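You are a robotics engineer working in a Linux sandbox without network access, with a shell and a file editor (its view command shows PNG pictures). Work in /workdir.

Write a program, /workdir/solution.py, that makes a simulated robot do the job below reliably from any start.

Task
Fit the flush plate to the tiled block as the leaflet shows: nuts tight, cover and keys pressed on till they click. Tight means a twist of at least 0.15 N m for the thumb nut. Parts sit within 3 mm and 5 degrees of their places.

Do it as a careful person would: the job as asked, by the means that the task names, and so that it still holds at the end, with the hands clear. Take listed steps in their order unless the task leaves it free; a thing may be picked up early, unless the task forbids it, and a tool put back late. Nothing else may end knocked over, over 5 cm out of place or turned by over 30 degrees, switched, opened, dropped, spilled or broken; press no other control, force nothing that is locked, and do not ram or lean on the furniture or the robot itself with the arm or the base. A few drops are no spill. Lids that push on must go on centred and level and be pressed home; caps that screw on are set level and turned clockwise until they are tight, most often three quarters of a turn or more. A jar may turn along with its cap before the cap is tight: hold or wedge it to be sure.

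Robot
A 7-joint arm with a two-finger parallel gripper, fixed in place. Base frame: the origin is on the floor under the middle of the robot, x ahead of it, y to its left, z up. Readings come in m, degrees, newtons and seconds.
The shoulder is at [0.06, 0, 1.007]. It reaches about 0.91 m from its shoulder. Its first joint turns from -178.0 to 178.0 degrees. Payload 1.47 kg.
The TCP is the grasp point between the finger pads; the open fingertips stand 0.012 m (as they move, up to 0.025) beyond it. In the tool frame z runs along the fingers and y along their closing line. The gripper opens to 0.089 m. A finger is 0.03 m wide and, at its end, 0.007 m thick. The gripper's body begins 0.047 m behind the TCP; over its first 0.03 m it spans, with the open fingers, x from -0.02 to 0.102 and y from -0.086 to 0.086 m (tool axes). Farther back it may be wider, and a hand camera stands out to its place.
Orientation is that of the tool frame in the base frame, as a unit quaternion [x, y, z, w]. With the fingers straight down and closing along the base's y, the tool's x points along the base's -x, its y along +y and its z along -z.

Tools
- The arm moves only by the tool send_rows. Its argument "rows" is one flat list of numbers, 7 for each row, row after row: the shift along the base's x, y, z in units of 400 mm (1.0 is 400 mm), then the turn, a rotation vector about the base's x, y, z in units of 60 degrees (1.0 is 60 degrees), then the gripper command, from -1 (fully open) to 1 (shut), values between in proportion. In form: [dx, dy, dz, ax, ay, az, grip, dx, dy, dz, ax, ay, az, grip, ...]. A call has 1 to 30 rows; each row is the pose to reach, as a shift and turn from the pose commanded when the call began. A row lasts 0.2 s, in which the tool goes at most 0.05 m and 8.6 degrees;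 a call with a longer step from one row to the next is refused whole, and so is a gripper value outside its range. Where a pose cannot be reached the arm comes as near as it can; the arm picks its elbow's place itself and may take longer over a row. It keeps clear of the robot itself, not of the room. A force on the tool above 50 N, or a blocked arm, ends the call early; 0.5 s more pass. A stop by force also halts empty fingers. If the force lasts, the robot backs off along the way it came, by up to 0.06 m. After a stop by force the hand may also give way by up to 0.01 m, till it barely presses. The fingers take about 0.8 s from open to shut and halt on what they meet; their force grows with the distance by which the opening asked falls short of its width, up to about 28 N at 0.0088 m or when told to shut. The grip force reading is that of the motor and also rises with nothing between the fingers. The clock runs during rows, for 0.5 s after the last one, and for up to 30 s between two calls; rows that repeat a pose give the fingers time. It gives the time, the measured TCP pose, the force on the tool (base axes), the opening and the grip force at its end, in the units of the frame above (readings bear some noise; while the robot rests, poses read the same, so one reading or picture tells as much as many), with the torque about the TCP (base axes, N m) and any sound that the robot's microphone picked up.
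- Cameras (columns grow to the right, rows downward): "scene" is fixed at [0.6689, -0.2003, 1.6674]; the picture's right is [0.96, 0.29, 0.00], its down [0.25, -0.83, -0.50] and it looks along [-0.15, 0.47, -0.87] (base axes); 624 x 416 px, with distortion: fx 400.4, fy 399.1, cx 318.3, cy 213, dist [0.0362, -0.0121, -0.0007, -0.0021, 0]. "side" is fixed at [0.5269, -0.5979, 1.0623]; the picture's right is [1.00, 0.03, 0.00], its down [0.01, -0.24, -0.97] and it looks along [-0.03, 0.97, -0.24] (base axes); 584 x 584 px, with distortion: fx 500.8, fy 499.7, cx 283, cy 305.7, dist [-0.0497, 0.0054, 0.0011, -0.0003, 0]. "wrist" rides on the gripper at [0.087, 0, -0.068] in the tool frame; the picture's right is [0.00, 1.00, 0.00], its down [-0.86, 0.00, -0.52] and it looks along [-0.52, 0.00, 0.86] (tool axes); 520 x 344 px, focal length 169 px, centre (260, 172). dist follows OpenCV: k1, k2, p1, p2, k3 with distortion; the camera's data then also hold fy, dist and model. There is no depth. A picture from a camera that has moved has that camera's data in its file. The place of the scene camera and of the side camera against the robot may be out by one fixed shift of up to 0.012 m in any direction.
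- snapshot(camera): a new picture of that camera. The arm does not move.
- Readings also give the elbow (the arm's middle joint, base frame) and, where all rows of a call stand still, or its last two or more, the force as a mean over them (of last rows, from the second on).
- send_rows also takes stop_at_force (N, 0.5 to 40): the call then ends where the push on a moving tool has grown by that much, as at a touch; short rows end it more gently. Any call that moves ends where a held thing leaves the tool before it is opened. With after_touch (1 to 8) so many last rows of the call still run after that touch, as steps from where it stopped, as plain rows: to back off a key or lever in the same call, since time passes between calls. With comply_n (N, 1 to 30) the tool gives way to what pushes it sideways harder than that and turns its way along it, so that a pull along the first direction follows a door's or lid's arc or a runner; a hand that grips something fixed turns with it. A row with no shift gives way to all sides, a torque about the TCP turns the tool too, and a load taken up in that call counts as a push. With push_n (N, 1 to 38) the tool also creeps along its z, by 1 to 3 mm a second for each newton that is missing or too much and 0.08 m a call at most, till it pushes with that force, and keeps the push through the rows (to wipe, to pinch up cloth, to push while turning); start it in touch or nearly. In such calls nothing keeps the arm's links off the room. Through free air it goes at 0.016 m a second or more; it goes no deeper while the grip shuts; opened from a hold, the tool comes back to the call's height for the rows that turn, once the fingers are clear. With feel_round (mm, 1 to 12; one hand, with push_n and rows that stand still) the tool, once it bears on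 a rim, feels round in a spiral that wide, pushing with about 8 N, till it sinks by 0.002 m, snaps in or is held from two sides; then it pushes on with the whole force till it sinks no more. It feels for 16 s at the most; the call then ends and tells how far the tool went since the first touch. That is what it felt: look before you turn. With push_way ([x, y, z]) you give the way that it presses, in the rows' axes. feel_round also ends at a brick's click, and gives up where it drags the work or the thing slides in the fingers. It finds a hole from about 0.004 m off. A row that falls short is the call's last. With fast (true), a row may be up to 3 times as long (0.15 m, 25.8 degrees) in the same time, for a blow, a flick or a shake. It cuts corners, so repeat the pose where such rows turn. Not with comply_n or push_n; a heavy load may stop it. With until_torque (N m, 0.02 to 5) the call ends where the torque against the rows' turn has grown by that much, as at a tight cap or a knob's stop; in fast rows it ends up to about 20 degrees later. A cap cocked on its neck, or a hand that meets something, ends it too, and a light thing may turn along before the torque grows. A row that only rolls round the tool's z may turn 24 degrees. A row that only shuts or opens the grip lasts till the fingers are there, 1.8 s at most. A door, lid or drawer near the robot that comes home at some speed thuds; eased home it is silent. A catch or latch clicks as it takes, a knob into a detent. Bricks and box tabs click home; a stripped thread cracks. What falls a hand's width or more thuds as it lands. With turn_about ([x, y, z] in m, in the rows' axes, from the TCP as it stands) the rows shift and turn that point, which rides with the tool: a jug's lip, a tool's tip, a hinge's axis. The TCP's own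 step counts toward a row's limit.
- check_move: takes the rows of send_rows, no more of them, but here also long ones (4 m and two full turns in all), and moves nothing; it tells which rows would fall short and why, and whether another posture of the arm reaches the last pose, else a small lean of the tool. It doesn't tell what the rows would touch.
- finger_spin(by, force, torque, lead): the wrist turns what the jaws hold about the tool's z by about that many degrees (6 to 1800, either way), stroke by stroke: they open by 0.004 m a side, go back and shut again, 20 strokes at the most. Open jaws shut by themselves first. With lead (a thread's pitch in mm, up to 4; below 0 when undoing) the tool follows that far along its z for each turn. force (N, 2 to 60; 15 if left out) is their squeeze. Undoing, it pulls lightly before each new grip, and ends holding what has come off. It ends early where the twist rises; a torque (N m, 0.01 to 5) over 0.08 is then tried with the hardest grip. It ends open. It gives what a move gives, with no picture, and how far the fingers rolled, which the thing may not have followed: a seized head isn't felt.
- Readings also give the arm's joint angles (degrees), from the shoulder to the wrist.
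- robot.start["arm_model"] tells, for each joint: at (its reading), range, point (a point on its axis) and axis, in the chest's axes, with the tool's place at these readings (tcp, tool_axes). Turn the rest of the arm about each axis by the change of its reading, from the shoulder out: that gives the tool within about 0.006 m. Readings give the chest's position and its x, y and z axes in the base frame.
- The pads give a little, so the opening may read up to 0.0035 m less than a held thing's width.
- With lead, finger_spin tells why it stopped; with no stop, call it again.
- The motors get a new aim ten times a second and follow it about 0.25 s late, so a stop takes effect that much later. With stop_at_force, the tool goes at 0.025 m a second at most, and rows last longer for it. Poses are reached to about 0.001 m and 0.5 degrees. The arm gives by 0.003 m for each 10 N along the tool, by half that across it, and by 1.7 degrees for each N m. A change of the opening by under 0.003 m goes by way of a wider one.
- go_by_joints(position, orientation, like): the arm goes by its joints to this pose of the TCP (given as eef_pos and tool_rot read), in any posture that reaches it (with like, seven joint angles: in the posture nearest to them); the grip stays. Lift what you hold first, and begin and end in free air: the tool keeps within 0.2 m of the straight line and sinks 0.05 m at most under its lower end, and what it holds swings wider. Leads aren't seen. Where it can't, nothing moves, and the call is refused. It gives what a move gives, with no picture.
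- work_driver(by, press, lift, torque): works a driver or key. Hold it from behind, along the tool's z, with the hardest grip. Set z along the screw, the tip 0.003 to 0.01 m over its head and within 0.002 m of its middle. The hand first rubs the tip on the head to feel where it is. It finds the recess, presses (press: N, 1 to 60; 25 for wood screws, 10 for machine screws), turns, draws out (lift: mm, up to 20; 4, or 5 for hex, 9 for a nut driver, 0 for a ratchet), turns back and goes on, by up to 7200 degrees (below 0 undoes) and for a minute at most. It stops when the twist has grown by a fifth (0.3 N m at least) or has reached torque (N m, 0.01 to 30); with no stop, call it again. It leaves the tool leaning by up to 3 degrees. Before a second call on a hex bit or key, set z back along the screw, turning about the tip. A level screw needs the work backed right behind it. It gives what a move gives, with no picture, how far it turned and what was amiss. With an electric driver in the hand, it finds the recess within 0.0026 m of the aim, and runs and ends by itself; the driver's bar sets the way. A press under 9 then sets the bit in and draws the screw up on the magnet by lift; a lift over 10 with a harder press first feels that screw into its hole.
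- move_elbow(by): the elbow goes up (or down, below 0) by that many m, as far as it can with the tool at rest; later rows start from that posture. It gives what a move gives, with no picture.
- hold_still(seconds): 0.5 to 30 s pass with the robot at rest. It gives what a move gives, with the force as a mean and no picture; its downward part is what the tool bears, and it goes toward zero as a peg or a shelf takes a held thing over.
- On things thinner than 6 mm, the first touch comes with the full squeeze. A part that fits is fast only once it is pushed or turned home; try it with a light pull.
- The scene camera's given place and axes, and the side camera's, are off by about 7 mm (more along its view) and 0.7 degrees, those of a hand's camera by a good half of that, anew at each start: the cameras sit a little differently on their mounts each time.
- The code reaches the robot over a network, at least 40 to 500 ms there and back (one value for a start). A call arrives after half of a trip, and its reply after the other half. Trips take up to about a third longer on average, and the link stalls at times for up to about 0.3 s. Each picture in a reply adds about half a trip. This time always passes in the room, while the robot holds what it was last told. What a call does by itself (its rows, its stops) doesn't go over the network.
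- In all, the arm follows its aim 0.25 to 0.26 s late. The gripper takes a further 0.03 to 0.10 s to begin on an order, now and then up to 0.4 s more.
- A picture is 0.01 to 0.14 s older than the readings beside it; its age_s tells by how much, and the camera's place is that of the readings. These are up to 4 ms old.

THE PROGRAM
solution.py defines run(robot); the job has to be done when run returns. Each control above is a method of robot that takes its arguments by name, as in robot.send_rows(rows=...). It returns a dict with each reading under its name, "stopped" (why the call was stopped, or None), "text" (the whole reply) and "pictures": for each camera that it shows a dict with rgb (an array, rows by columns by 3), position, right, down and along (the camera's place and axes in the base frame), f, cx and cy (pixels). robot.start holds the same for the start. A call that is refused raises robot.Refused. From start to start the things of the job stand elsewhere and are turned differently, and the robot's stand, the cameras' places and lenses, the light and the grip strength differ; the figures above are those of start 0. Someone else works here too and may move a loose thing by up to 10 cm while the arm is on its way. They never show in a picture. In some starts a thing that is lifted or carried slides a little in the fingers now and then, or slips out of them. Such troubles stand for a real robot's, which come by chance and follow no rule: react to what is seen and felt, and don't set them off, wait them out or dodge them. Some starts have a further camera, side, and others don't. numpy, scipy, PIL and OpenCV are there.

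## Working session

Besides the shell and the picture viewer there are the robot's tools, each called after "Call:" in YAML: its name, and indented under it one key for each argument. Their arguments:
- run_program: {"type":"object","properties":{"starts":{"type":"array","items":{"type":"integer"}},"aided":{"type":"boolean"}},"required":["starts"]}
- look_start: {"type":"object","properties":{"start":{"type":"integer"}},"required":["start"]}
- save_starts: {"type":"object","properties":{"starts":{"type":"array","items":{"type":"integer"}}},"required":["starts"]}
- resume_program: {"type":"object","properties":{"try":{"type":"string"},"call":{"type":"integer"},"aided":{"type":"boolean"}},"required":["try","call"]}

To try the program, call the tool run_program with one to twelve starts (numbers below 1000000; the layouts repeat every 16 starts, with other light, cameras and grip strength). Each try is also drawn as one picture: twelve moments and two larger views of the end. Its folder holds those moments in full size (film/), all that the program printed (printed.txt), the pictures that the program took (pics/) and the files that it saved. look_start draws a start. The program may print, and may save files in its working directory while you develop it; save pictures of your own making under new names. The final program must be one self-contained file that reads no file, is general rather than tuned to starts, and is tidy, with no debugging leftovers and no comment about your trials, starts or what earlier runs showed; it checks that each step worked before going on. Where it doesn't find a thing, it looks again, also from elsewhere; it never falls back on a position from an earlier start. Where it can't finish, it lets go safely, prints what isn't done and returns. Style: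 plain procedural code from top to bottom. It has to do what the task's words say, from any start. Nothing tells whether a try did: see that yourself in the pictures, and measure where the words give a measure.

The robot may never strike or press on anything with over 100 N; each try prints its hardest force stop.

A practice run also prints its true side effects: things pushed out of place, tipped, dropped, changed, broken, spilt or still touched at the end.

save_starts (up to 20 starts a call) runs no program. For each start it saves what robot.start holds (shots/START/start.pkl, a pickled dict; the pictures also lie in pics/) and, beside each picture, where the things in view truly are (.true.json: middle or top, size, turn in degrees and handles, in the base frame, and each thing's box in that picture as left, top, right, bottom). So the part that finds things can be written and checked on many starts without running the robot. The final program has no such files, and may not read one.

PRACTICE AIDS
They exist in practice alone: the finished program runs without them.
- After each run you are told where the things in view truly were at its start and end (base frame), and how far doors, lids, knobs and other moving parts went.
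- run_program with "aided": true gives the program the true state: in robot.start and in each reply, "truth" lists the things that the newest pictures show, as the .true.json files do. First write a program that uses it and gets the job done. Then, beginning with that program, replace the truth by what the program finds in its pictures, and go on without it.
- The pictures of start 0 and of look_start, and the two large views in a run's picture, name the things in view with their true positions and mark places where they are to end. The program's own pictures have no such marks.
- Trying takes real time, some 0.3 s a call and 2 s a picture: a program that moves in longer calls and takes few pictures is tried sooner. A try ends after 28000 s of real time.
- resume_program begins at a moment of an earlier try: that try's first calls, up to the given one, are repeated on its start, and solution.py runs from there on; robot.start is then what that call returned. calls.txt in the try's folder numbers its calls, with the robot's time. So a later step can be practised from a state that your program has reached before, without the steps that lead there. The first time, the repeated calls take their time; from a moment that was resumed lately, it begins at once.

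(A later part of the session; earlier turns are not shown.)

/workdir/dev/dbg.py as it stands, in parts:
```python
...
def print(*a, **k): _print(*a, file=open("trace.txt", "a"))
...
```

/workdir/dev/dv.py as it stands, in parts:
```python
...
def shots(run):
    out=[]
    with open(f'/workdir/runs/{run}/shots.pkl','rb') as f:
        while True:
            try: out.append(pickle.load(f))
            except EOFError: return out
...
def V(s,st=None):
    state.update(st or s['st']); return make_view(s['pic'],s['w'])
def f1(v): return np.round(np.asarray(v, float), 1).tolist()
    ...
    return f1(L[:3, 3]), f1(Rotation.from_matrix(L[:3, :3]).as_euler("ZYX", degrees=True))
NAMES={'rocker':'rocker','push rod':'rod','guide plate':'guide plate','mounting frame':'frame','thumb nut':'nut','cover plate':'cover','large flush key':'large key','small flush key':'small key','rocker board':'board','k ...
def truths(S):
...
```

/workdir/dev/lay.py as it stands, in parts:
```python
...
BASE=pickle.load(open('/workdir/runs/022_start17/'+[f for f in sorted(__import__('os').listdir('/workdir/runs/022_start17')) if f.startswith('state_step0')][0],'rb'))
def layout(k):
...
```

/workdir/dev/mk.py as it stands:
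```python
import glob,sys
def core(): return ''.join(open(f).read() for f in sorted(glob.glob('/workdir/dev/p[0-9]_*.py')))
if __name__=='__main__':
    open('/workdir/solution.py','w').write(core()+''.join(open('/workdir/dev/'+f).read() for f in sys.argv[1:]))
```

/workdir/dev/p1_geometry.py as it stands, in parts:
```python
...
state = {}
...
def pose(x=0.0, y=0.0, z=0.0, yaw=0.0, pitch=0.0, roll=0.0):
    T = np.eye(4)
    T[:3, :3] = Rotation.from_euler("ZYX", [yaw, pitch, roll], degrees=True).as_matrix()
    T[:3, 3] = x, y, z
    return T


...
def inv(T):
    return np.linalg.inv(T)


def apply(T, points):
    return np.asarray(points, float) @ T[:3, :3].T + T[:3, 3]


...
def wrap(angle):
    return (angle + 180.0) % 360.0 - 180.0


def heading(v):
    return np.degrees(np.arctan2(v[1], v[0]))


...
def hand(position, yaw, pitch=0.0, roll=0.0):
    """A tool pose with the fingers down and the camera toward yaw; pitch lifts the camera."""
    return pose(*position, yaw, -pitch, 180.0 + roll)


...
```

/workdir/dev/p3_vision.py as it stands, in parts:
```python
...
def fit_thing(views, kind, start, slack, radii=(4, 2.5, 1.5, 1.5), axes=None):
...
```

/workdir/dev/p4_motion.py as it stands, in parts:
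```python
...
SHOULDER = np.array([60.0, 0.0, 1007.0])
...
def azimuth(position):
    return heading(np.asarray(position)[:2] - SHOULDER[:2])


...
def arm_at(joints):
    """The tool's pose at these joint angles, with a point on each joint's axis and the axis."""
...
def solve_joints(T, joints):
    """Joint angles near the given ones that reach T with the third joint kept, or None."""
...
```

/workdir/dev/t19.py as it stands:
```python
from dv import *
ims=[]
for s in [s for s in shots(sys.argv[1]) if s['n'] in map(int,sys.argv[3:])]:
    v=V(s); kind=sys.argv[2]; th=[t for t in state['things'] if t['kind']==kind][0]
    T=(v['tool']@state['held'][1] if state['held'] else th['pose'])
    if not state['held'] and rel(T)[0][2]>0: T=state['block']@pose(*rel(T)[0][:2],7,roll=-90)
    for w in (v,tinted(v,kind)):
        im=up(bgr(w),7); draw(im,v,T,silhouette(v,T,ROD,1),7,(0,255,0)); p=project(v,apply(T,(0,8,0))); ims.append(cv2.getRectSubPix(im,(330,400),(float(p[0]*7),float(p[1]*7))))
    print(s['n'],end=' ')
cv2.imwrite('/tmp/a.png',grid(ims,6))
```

```bash
cd /workdir/runs; grep -h "hold q" 02[23]_*/trace.txt | sed 's/ | tcp.*//; s/\.0\([],]\)/\1/g; s/, /,/g' | awk '{ $1="";$2=""; print }' | python3 -c "
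import sys,re,numpy as np
L=[l.strip() for l in sys.stdin]
print(len(L))
for l in L:
    m=re.search(r'TRUE \[(.*?)\] tilt (\d+)',l)
    if m:
        v=np.array(eval(m.group(1))); t=int(m.group(2))
        if np.linalg.norm(v)>1.6 or 2<t<85: print(l)
"; grep -H "SLID\|TROUBLE" 02[23]_*/trace.txt | grep -v "rod" | cut -c1-130; cat 023_start17/calls.txt | tail -3; ls 023_start17
```

```text
150
hold q 0.9 shift [0.2,0,-0.2] turn [0,-0.3,-0] TRUE [1.3,0.2,-1.3] tilt 0
hold q 0.74 shift [-1.1,-0,1.3] turn [0,2.5,0] TRUE [-0.8,0,-0] tilt 5
hold q 1.0 shift [-0.1,-0,5.1] turn [0,-0.1,0.2] TRUE [0.5,-0.2,4.6] tilt 0
hold q 0.77 shift [-0,-0.6,9.2] turn [0.6,0.5,0.2] TRUE [0.1,-0.6,7.9] tilt 3
hold q 0.6 shift [-0.3,0,0.2] turn [0,-0.3,0] TRUE [-0.9,-0.2,-0.3] tilt 6
hold q 0.87 shift [0.8,-0.1,-0.3] turn [0,-0.4,-0] TRUE [1.5,-0.5,-1.1] tilt 0
hold q 0.95 shift [0.6,0.1,-0.2] turn [-0,-0.5,-0] TRUE [1.7,0.8,-1.1] tilt 0
022_start16/trace.txt:#28 54s TROUBLE the rocker is not where it was | tcp [-105.0, -156.0, 10.2] F [0.3, 1.7, -0.2] w 28.1  
022_start16/trace.txt:#142 253s TROUBLE the arm was stopped (the force on the tool passed its limit at 56 N (the readings are from
022_start16/trace.txt:#170 300s SLID | tcp [-81.4, -0.4, 46.6] F [4.1, -2.0, -20.0] w 22.1  
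022_start16/trace.txt:#176 366s TROUBLE the arm was stopped (the force on the tool passed its limit at 53 N (the readings are from
022_start16/trace.txt:#191 385s SLID | tcp [-84.6, 0.8, 49.7] F [-5.6, 5.8, -14.5] w 22.6  
022_start16/trace.txt:#227 458s TROUBLE the nut does not get tight | tcp [-81.8, -0.9, 39.2] F [-3.9, -5.4, 11.5] w 0.1  
022_start16/trace.txt:#240 473s TROUBLE the arm did not get where it was sent (stopped in row 4: the held thing left the tool; the
022_start16/trace.txt:#251 485s TROUBLE the arm did not get where it was sent (stopped in row 4: the held thing left the tool; the
022_start16/trace.txt:#262 497s TROUBLE the arm did not get where it was sent (stopped in row 4: the held thing left the tool; the
022_start16/trace.txt:#272 510s TROUBLE the arm did not get where it was sent (stopped in row 4: the held thing left the tool; the
022_start16/trace.txt:#283 522s TROUBLE the arm did not get where it was sent (stopped in row 4: the held thing left the tool; the
022_start16/trace.txt:#293 533s TROUBLE the arm did not get where it was sent (stopped in row 4: the held thing left the tool; the
022_start16/trace.txt:#303 545s TROUBLE the arm did not get where it was sent (stopped in row 4: the held thing left the tool; the
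022_start17/trace.txt:#48 77s TROUBLE there is no way to grip the rocker | tcp [-218.1, -116.6, 91.9] F [0.3, -0.4, -0.6] w 89.0  
022_start17/trace.txt:#52 89s TROUBLE there is no way to grip the rocker | tcp [-221.9, -117.4, 90.6] F [0.1, 0.3, 0.3] w 89.0  
022_start17/trace.txt:#56 100s TROUBLE there is no way to grip the rocker | tcp [-220.1, -117.0, 90.2] F [-0.1, 0.4, -0.1] w 89.0 
022_start17/trace.txt:#60 112s TROUBLE there is no way to grip the rocker | tcp [-220.5, -117.3, 92.7] F [0.9, 0.1, 0.5] w 89.0  
022_start17/trace.txt:#64 124s TROUBLE there is no way to grip the rocker | tcp [-220.3, -117.4, 91.0] F [0.5, 1.5, 0.0] w 89.0  
022_start17/trace.txt:#68 135s TROUBLE there is no way to grip the rocker | tcp [-221.4, -117.3, 92.1] F [-0.9, 0.7, -0.7] w 89.0 
022_start17/trace.txt:#72 147s TROUBLE there is no way to grip the rocker | tcp [-220.5, -116.9, 91.4] F [-0.1, 0.2, -0.6] w 89.0 
022_start17/trace.txt:#76 158s TROUBLE there is no way to grip the rocker | tcp [-220.8, -117.7, 90.6] F [-0.1, -0.5, 0.1] w 89.0 
022_start17/trace.txt:#80 170s TROUBLE there is no way to grip the rocker | tcp [-220.6, -117.2, 91.0] F [0.4, -0.2, -0.1] w 89.0 
022_start17/trace.txt:#84 182s TROUBLE there is no way to grip the rocker | tcp [-219.5, -116.6, 90.0] F [-0.2, -1.0, -0.2] w 89.0
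022_start18/trace.txt:#99 140s TROUBLE the frame has moved too far in the fingers | tcp [0.6, -50.9, 52.5] F [-0.7, 0.6, -1.1] w 1
022_start18/trace.txt:#129 185s TROUBLE the frame was not found | tcp [-394.4, -86.2, 131.8] F [-0.6, 0.5, -0.4] w 88.6  
022_start18/trace.txt:#153 245s TROUBLE the frame was not found | tcp [-394.9, -90.1, 133.5] F [-0.2, 0.0, -0.7] w 88.6  
022_start18/trace.txt:#177 305s TROUBLE the frame was not found | tcp [-397.2, -87.7, 133.8] F [0.0, 0.0, 0.1] w 88.8  
022_start18/trace.txt:#203 366s TROUBLE the frame was not found | tcp [-393.5, -91.5, 133.5] F [0.8, -0.1, 0.7] w 89.1  
022_start18/trace.txt:#227 426s TROUBLE the frame was not found | tcp [-393.1, -91.6, 128.3] F [0.4, 0.1, 0.5] w 88.7  
022_start18/trace.txt:#251 485s TROUBLE the frame was not found | tcp [-395.0, -91.6, 129.7] F [0.2, 0.3, -0.3] w 88.7  
022_start18/trace.txt:#278 547s TROUBLE the frame was not found | tcp [-395.9, -91.6, 131.3] F [0.5, 0.0, 0.0] w 88.7  
022_start18/trace.txt:#302 607s TROUBLE the frame was not found | tcp [-396.7, -85.2, 129.7] F [-0.4, 1.0, -0.5] w 88.8  
022_start18/trace.txt:#326 671s TROUBLE the frame was not found | tcp [-396.1, -91.1, 134.4] F [-0.7, -0.2, 0.7] w 88.8  
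022_start19/trace.txt:#104 167s SLID | tcp [1.0, 49.2, 51.1] F [0.0, -0.9, -0.4] w 12.1  
022_start19/trace.txt:#129 260s TROUBLE the arm was stopped (the force on the tool passed its limit at 51 N (the readings are from
022_start19/trace.txt:#152 303s SLID | tcp [-82.6, 0.3, 47.4] F [0.2, 1.4, -0.6] w 22.2  
022_start19/trace.txt:#177 375s TROUBLE the nut does not go into its place | tcp [-85.7, -0.6, 43.6] F [0.7, 1.0, 0.0] w 22.2  
022_start19/trace.txt:#223 476s TROUBLE the nut does not go into its place | tcp [-83.7, 0.3, 46.0] F [-0.4, -0.8, 0.5] w 23.9  
022_start19/trace.txt:#258 551s SLID | tcp [-82.0, -1.0, 44.5] F [-0.3, 0.5, 0.2] w 22.3  
022_start19/trace.txt:#263 572s TROUBLE the nut does not go into its place | tcp [-84.2, -1.1, 43.4] F [-0.5, 0.2, 0.3] w 22.3  
022_start19/trace.txt:#307 670s TROUBLE the nut does not go into its place | tcp [-84.4, 0.8, 45.2] F [0.4, 0.1, 0.2] w 22.0  
022_start19/trace.txt:#346 748s SLID | tcp [-83.9, -0.7, 44.2] F [0.7, 0.0, 0.2] w 22.5  
022_start19/trace.txt:#353 770s TROUBLE the nut does not go into its place | tcp [-84.0, 0.6, 43.8] F [0.1, -1.3, 0.0] w 22.5  
022_start19/trace.txt:#392 848s SLID | tcp [-85.0, -0.8, 43.6] F [0.4, 0.9, -0.4] w 22.4  
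022_start19/trace.txt:#399 871s TROUBLE the nut does not go into its place | tcp [-84.5, 0.1, 44.0] F [-0.1, 0.8, 0.2] w 22.4  
022_start19/trace.txt:#447 974s TROUBLE the nut does not go into its place | tcp [-83.3, 0.4, 46.3] F [0.1, 0.1, -0.1] w 23.3  
022_start19/trace.txt:#491 1071s TROUBLE the nut does not go into its place | tcp [-85.7, 0.2, 45.0] F [0.3, -0.6, -0.2] w 23.9  
022_start19/trace.txt:#535 1170s TROUBLE the nut does not go into its place | tcp [-84.6, -1.5, 43.6] F [0.0, -1.2, 4.0] w 22.1  
023_start16/trace.txt:    trace("TROUBLE", reason); truth(kind); give_up_early(reason)
023_start17/trace.txt:#56 89s SLID 0.28 | tcp [25.7, -6.3, 36.1] F [0.5, 0.0, -0.6] w 16.1  
023_start17/trace.txt:#167 544s TROUBLE it found no way there; nothing moved | tcp [-41.7, -17.5, 98.7] F [-0.7, -0.3, 0.1] w 13.4
023_start17/trace.txt:#185 569s TROUBLE it found no way there; nothing moved | tcp [-41.1, -17.3, 99.1] F [0.5, 1.0, 0.1] w 13.5  
023_start17/trace.txt:#204 597s TROUBLE it found no way there; nothing moved | tcp [-41.7, -18.4, 98.1] F [0.6, -0.4, -0.5] w 13.8
023_start17/trace.txt:    trace("TROUBLE", reason); truth(kind); give_up_early(reason)
023_start19/trace.txt:#79 133s SLID 3.39 | tcp [1.1, -0.7, 39.2] F [0.0, -0.9, -0.4] w 10.0  
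023_start19/trace.txt:#142 371s TROUBLE the fingers met something beside the nut | tcp [293.1, -186.5, -13.9] F [0.1, -0.3, 0.9] w
023_start19/trace.txt:    trace("TROUBLE", reason); truth(kind); give_up_early(reason)
023_start20/trace.txt:#83 148s TROUBLE the arm did not get where it was sent (stopped in row 7: the held thing left the tool; the 
023_start20/trace.txt:#128 226s SLID 6.88 | tcp [-0.2, 48.3, 50.1] F [-1.1, 0.5, -0.5] w 12.2  
023_start20/trace.txt:#239 740s SLID 0.26 | tcp [-21.8, -23.9, 48.2] F [0.6, 0.6, 0.1] w 13.6  
023_start20/trace.txt:    trace("TROUBLE", reason); truth(kind); give_up_early(reason)
023_start24/trace.txt:    trace("TROUBLE", reason); truth(kind); give_up_early(reason)
023_start29/trace.txt:    trace("TROUBLE", reason); truth(kind); give_up_early(reason)
202 592.7 s snapshot
203 593.8 s send_rows
204 597.2 s send_rows
calls.txt
film
film.png
log.txt
pics
printed.txt
shots.pkl
solution.py
state_step0_20.pkl
state_step1_41.pkl
state_step2_65.pkl
state_step3_88.pkl
state_step4_109.pkl
state_step5_131.pkl
state_step6_154.pkl
trace.txt
```

```bash
cd /workdir/dev; cat > t20.py <<'EOF'
from lay import *
print(np.round(1000*np.array(state.get('arm',BASE['arm'])['point'])), np.round(1000*np.array(BASE['arm']['tcp'])))
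for k in range(16):
    layout(k); B=state['block']; p=B[:3,3]
    print(k, 'r %.0f az %.0f'%(np.linalg.norm(p[:2]-SHOULDER[:2]), azimuth(p)), 'y-axis vs outward %.0f'%wrap(heading(B[:,1])-azimuth(p)))
for r in (420,480,540):
  for pitch in (-35,52,60,72):
    out=[]
    for yaw in (0,30,55,70,90):
        T=hand((60+r,0,786+38),yaw,pitch); res=None
        for seed in ([0,25,0,110,0,50,-yaw],[-25,25,0,120,75,78,-150],[0,25,0,110,0,-40,-yaw]):
            j=solve_joints(T,np.array(seed,float))
            if j is not None and abs(j[4])<100: res=j;break
        out.append('%d:%s w%.0f'%(yaw,np.round(res).astype(int).tolist(),np.linalg.norm(arm_at(res)[1][5]-SHOULDER)) if res is not None else '%d:-'%yaw)
    print(r,pitch,*[o.replace(' ','') for o in out])
EOF
python3 t20.py
```

```text
[[  60.    0.    0.]
 [  60.    0.    0.]
 [  -3.   52.  282.]
 [  43.   31.  296.]
 [ 360. -119.  275.]
 [ 360. -119.  275.]
 [ 428. -152.  178.]] [ 428. -152.   29.]
0 r 598 az 44 y-axis vs outward 1
1 r 443 az -14 y-axis vs outward 14
2 r 599 az 49 y-axis vs outward -4
3 r 598 az 44 y-axis vs outward 1
4 r 559 az 33 y-axis vs outward 12
5 r 498 az 44 y-axis vs outward 1
6 r 598 az 44 y-axis vs outward 1
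7 r 551 az 39 y-axis vs outward 6
8 r 501 az 17 y-axis vs outward -17
9 r 601 az 39 y-axis vs outward 6
10 r 502 az 38 y-axis vs outward 7
11 r 498 az 44 y-axis vs outward 1
12 r 547 az 44 y-axis vs outward 1
13 r 601 az 39 y-axis vs outward 6
14 r 476 az -25 y-axis vs outward 25
15 r 502 az 38 y-axis vs outward 7
420 -35 0:[0,29,0,102,0,84,0]w503 30:[7,27,0,106,-13,80,-17]w488 55:[12,22,0,115,-24,72,-30]w453 70:[14,18,0,122,-31,66,-36]w425 90:[15,12,0,131,-42,56,-45]w382
420 52 0:[0,19,0,168,0,-60,0]w201 30:[-30,23,0,156,-61,-52,1]w261 55:[-19,6,0,146,83,50,-144]w312 70:[-22,12,0,138,67,59,-144]w351 90:[-22,20,0,125,51,70,-146]w409
420 60 0:[0,31,0,166,0,-77,0]w210 30:[-31,31,0,156,-58,-64,-7]w262 55:[-24,10,0,146,86,58,-152]w314 70:[-26,16,0,136,70,66,-150]w359 90:[-25,25,0,122,53,77,-150]w423
420 72 0:[0,47,0,160,0,-99,0]w241 30:[-31,44,0,152,-57,-81,-15]w281 55:[-30,18,0,144,89,71,-161]w323 70:[-31,24,0,133,73,78,-157]w374 90:[-29,33,0,117,56,88,-154]w444
480 -35 0:[0,41,0,83,0,91,0]w563 30:[7,38,0,89,-13,87,-19]w546 55:[11,31,0,100,-24,77,-33]w510 70:[13,27,0,108,-31,69,-40]w481 90:[13,20,0,119,-41,58,-49]w437
480 52 0:[0,22,0,158,0,-52,0]w255 30:[-25,27,0,144,-62,-47,10]w320 55:[-16,14,0,135,83,49,-140]w364 70:[-19,20,0,127,67,59,-140]w402 90:[-20,28,0,113,51,72,-142]w461
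480 60 0:[0,31,0,157,0,-67,0]w260 30:[-26,34,0,145,-57,-59,1]w318 55:[-20,17,0,135,88,57,-148]w365 70:[-23,23,0,125,71,66,-146]w408 90:[-23,33,0,110,54,79,-145]w473
480 72 0:[0,45,0,152,0,-88,0]w285 30:[-26,45,0,142,-54,-76,-6]w332 55:[-25,24,0,134,92,70,-157]w370 70:[-27,30,0,123,76,77,-152]w421 90:[-26,40,0,105,59,89,-149]w492
540 -35 0:[0,56,0,56,0,103,0]w622 30:[6,51,0,66,-13,96,-21]w605 55:[10,43,0,81,-24,83,-36]w567 70:[12,37,0,91,-30,74,-44]w537 90:[12,30,0,105,-40,61,-53]w492
540 52 0:[0,26,0,146,0,-45,0]w312 30:[-22,32,0,131,-65,-43,19]w383 55:[-14,22,0,124,81,48,-135]w416 70:[-17,28,0,115,66,59,-135]w454 90:[-18,37,0,99,51,75,-136]w514
540 60 0:[0,33,0,146,0,-59,0]w314 30:[-23,38,0,132,-58,-54,10]w377 55:[-17,25,0,124,87,56,-143]w416 70:[-20,31,0,113,71,66,-140]w459 90:[-21,41,0,96,55,81,-139]w524
540 72 0:[0,45,0,142,0,-79,0]w334 30:[-23,47,0,130,-53,-70,2]w388 55:[-22,30,0,123,93,68,-152]w419 70:[-24,37,0,111,77,77,-147]w469 90:[-24,48,0,90,61,91,-143]w541
```

```bash
cd /workdir/dev; cat > t21.py <<'EOF'
from dv import *
for run in sys.argv[1:]:
  for s in shots(run):
    if not s['st'].get('held') or 'rod' not in s['tag']: continue
    v=V(s); thing,seat=state['held']; axes=v['tool']@pose(*seat[:3,3])
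    tr=min([t for t in s['truth'] if t['name']=='push rod'],key=lambda t:np.linalg.norm(1000*np.array(t['centre'])-v['tool'][:3,3]))
    P=v['tool']@seat
    out=[]
    for slack in ((1,.3,2,.3,3,.3),(1,.3,2,.3,1,.3)):
      for slide in (0,4,8):
        T,q=fit_thing([v],thing['kind'],v['tool']@pose(z=slide)@seat,slack,(6,4,3,2,1.5,1.5) if slack[4]==3 else (3,2,1.5,1.5),axes)
        L=inv(v['tool'])@T
        out.append('q%.2f %s %.1f'%(q,f1((L-seat)[:3,3]),Rotation.from_matrix((L@inv(seat))[:3,:3]).as_rotvec(degrees=True)[1]))
    print(run[-2:],s['n'],'prior tilt %.0f true %d'%(np.degrees(np.arccos(-P[2,1])),tr['tilt']),f1(v['tool'][:3,:3].T@(1000*np.array(tr['centre'])+np.mean(state['offsets'],0)-apply(P,(0,14,0)))),'|',' | '.join(out).replace(', ',','))
EOF
python3 t21.py 023_start16 023_start17 023_start20; python3 t19.py 023_start20 "red rod" 234 239 244; cp /tmp/a.png /tmp/b.png; python3 t19.py 023_start16 "red rod" 192 197 208;  python3 -c "
import cv2,numpy as np
cv2.imwrite('/tmp/a.png',np.vstack([cv2.imread('/tmp/b.png'),cv2.imread('/tmp/a.png')]))"
```

```text
16 192 prior tilt 90 true 91 [-0.2, 0.2, 1.5] | q0.62 [-0.1,0.1,0.9] 0.1 | q0.64 [-0.9,0.1,1.9] -0.4 | q0.65 [-0.4,0.1,7.3] -1.9 | q0.61 [-0.0,0.1,0.9] -0.1 | q0.61 [-0.8,0.1,1.8] -0.4 | q0.66 [-0.1,0.1,6.6] -0.7
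16 197 prior tilt nan true 5 [-0.8, 0.0, -0.0] | q0.65 [-0.2,0.0,0.9] -1.8 | q0.72 [-0.7,0.0,1.6] 0.7 | q0.40 [-0.0,0.0,7.3] 0.7 | q0.70 [0.1,-0.0,0.5] -0.8 | q0.58 [-0.6,0.0,1.4] -0.7 | q0.37 [-0.1,0.0,7.7] 0.2
17 165 prior tilt 90 true 91 [0.1, 0.4, 0.8] | q0.76 [0.1,-0.0,0.9] -0.3 | q0.79 [-0.7,-0.0,1.8] -0.8 | q0.68 [-0.5,0.1,6.7] -0.8 | q0.79 [0.2,0.0,0.7] -0.2 | q0.71 [-0.6,-0.0,1.6] -0.6 | q0.62 [-0.0,-0.1,8.1] 0.4
17 183 prior tilt 90 true 91 [-0.2, 0.3, 1.5] | q0.74 [0.1,0.0,1.1] -0.4 | q0.74 [-0.8,0.0,2.1] -0.8 | q0.55 [-1.0,-0.1,6.2] -6.2 | q0.74 [0.1,0.0,1.0] -0.3 | q0.74 [-0.6,0.1,1.9] -0.7 | q0.63 [-0.1,-0.0,7.5] -0.4
17 202 prior tilt 90 true 91 [0.5, 0.4, 1.4] | q0.86 [0.4,0.1,1.7] -0.6 | q0.89 [-0.4,0.0,2.7] -1.0 | q0.84 [-1.4,-0.0,4.0] -1.6 | q0.89 [0.5,0.1,1.5] -0.4 | q0.83 [-0.2,0.1,2.4] -0.8 | q0.39 [-0.1,0.0,7.6] -0.0
20 234 prior tilt 90 true 91 [0.1, -0.2, -0.3] | q1.00 [-0.1,0.2,0.6] -0.6 | q1.00 [-1.0,0.2,1.6] -1.1 | q0.58 [0.3,0.1,9.2] 1.1 | q1.00 [-0.0,0.2,0.3] -0.4 | q1.00 [-0.8,0.2,1.3] -0.8 | q0.55 [0.2,0.1,9.4] 0.3
20 239 prior tilt nan true 1 [-0.7, -0.4, -0.3] | q0.66 [-0.2,0.1,1.0] 2.4 | q0.66 [-1.0,0.0,2.0] 1.9 | q0.31 [0.1,0.0,8.3] 0.8 | q0.53 [-0.5,-0.0,1.5] 1.1 | q0.59 [-1.2,0.0,2.4] 0.8 | q0.35 [0.2,0.1,9.2] 0.1
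20 244 prior tilt nan true 6 [-0.9, -0.2, -0.3] | q0.62 [-0.1,0.0,0.9] -1.5 | q0.29 [0.5,0.1,4.8] 2.3 | q0.37 [0.1,0.2,8.0] -0.5 | q0.62 [0.1,0.0,0.6] -0.5 | q0.70 [-0.9,0.0,1.8] -0.3 | q0.43 [0.1,0.2,7.7] -0.3
234 239 244 192 197 208 /workdir/dev/t21.py:14: RuntimeWarning: invalid value encountered in arccos
  print(run[-2:],s['n'],'prior tilt %.0f true %d'%(np.degrees(np.arccos(-P[2,1])),tr['tilt']),f1(v['tool'][:3,:3].T@(1000*np.array(tr['centre'])+np.mean(state['offsets'],0)-apply(P,(0,14,0)))),'|',' | '.join(out).replace(', ',','))
```

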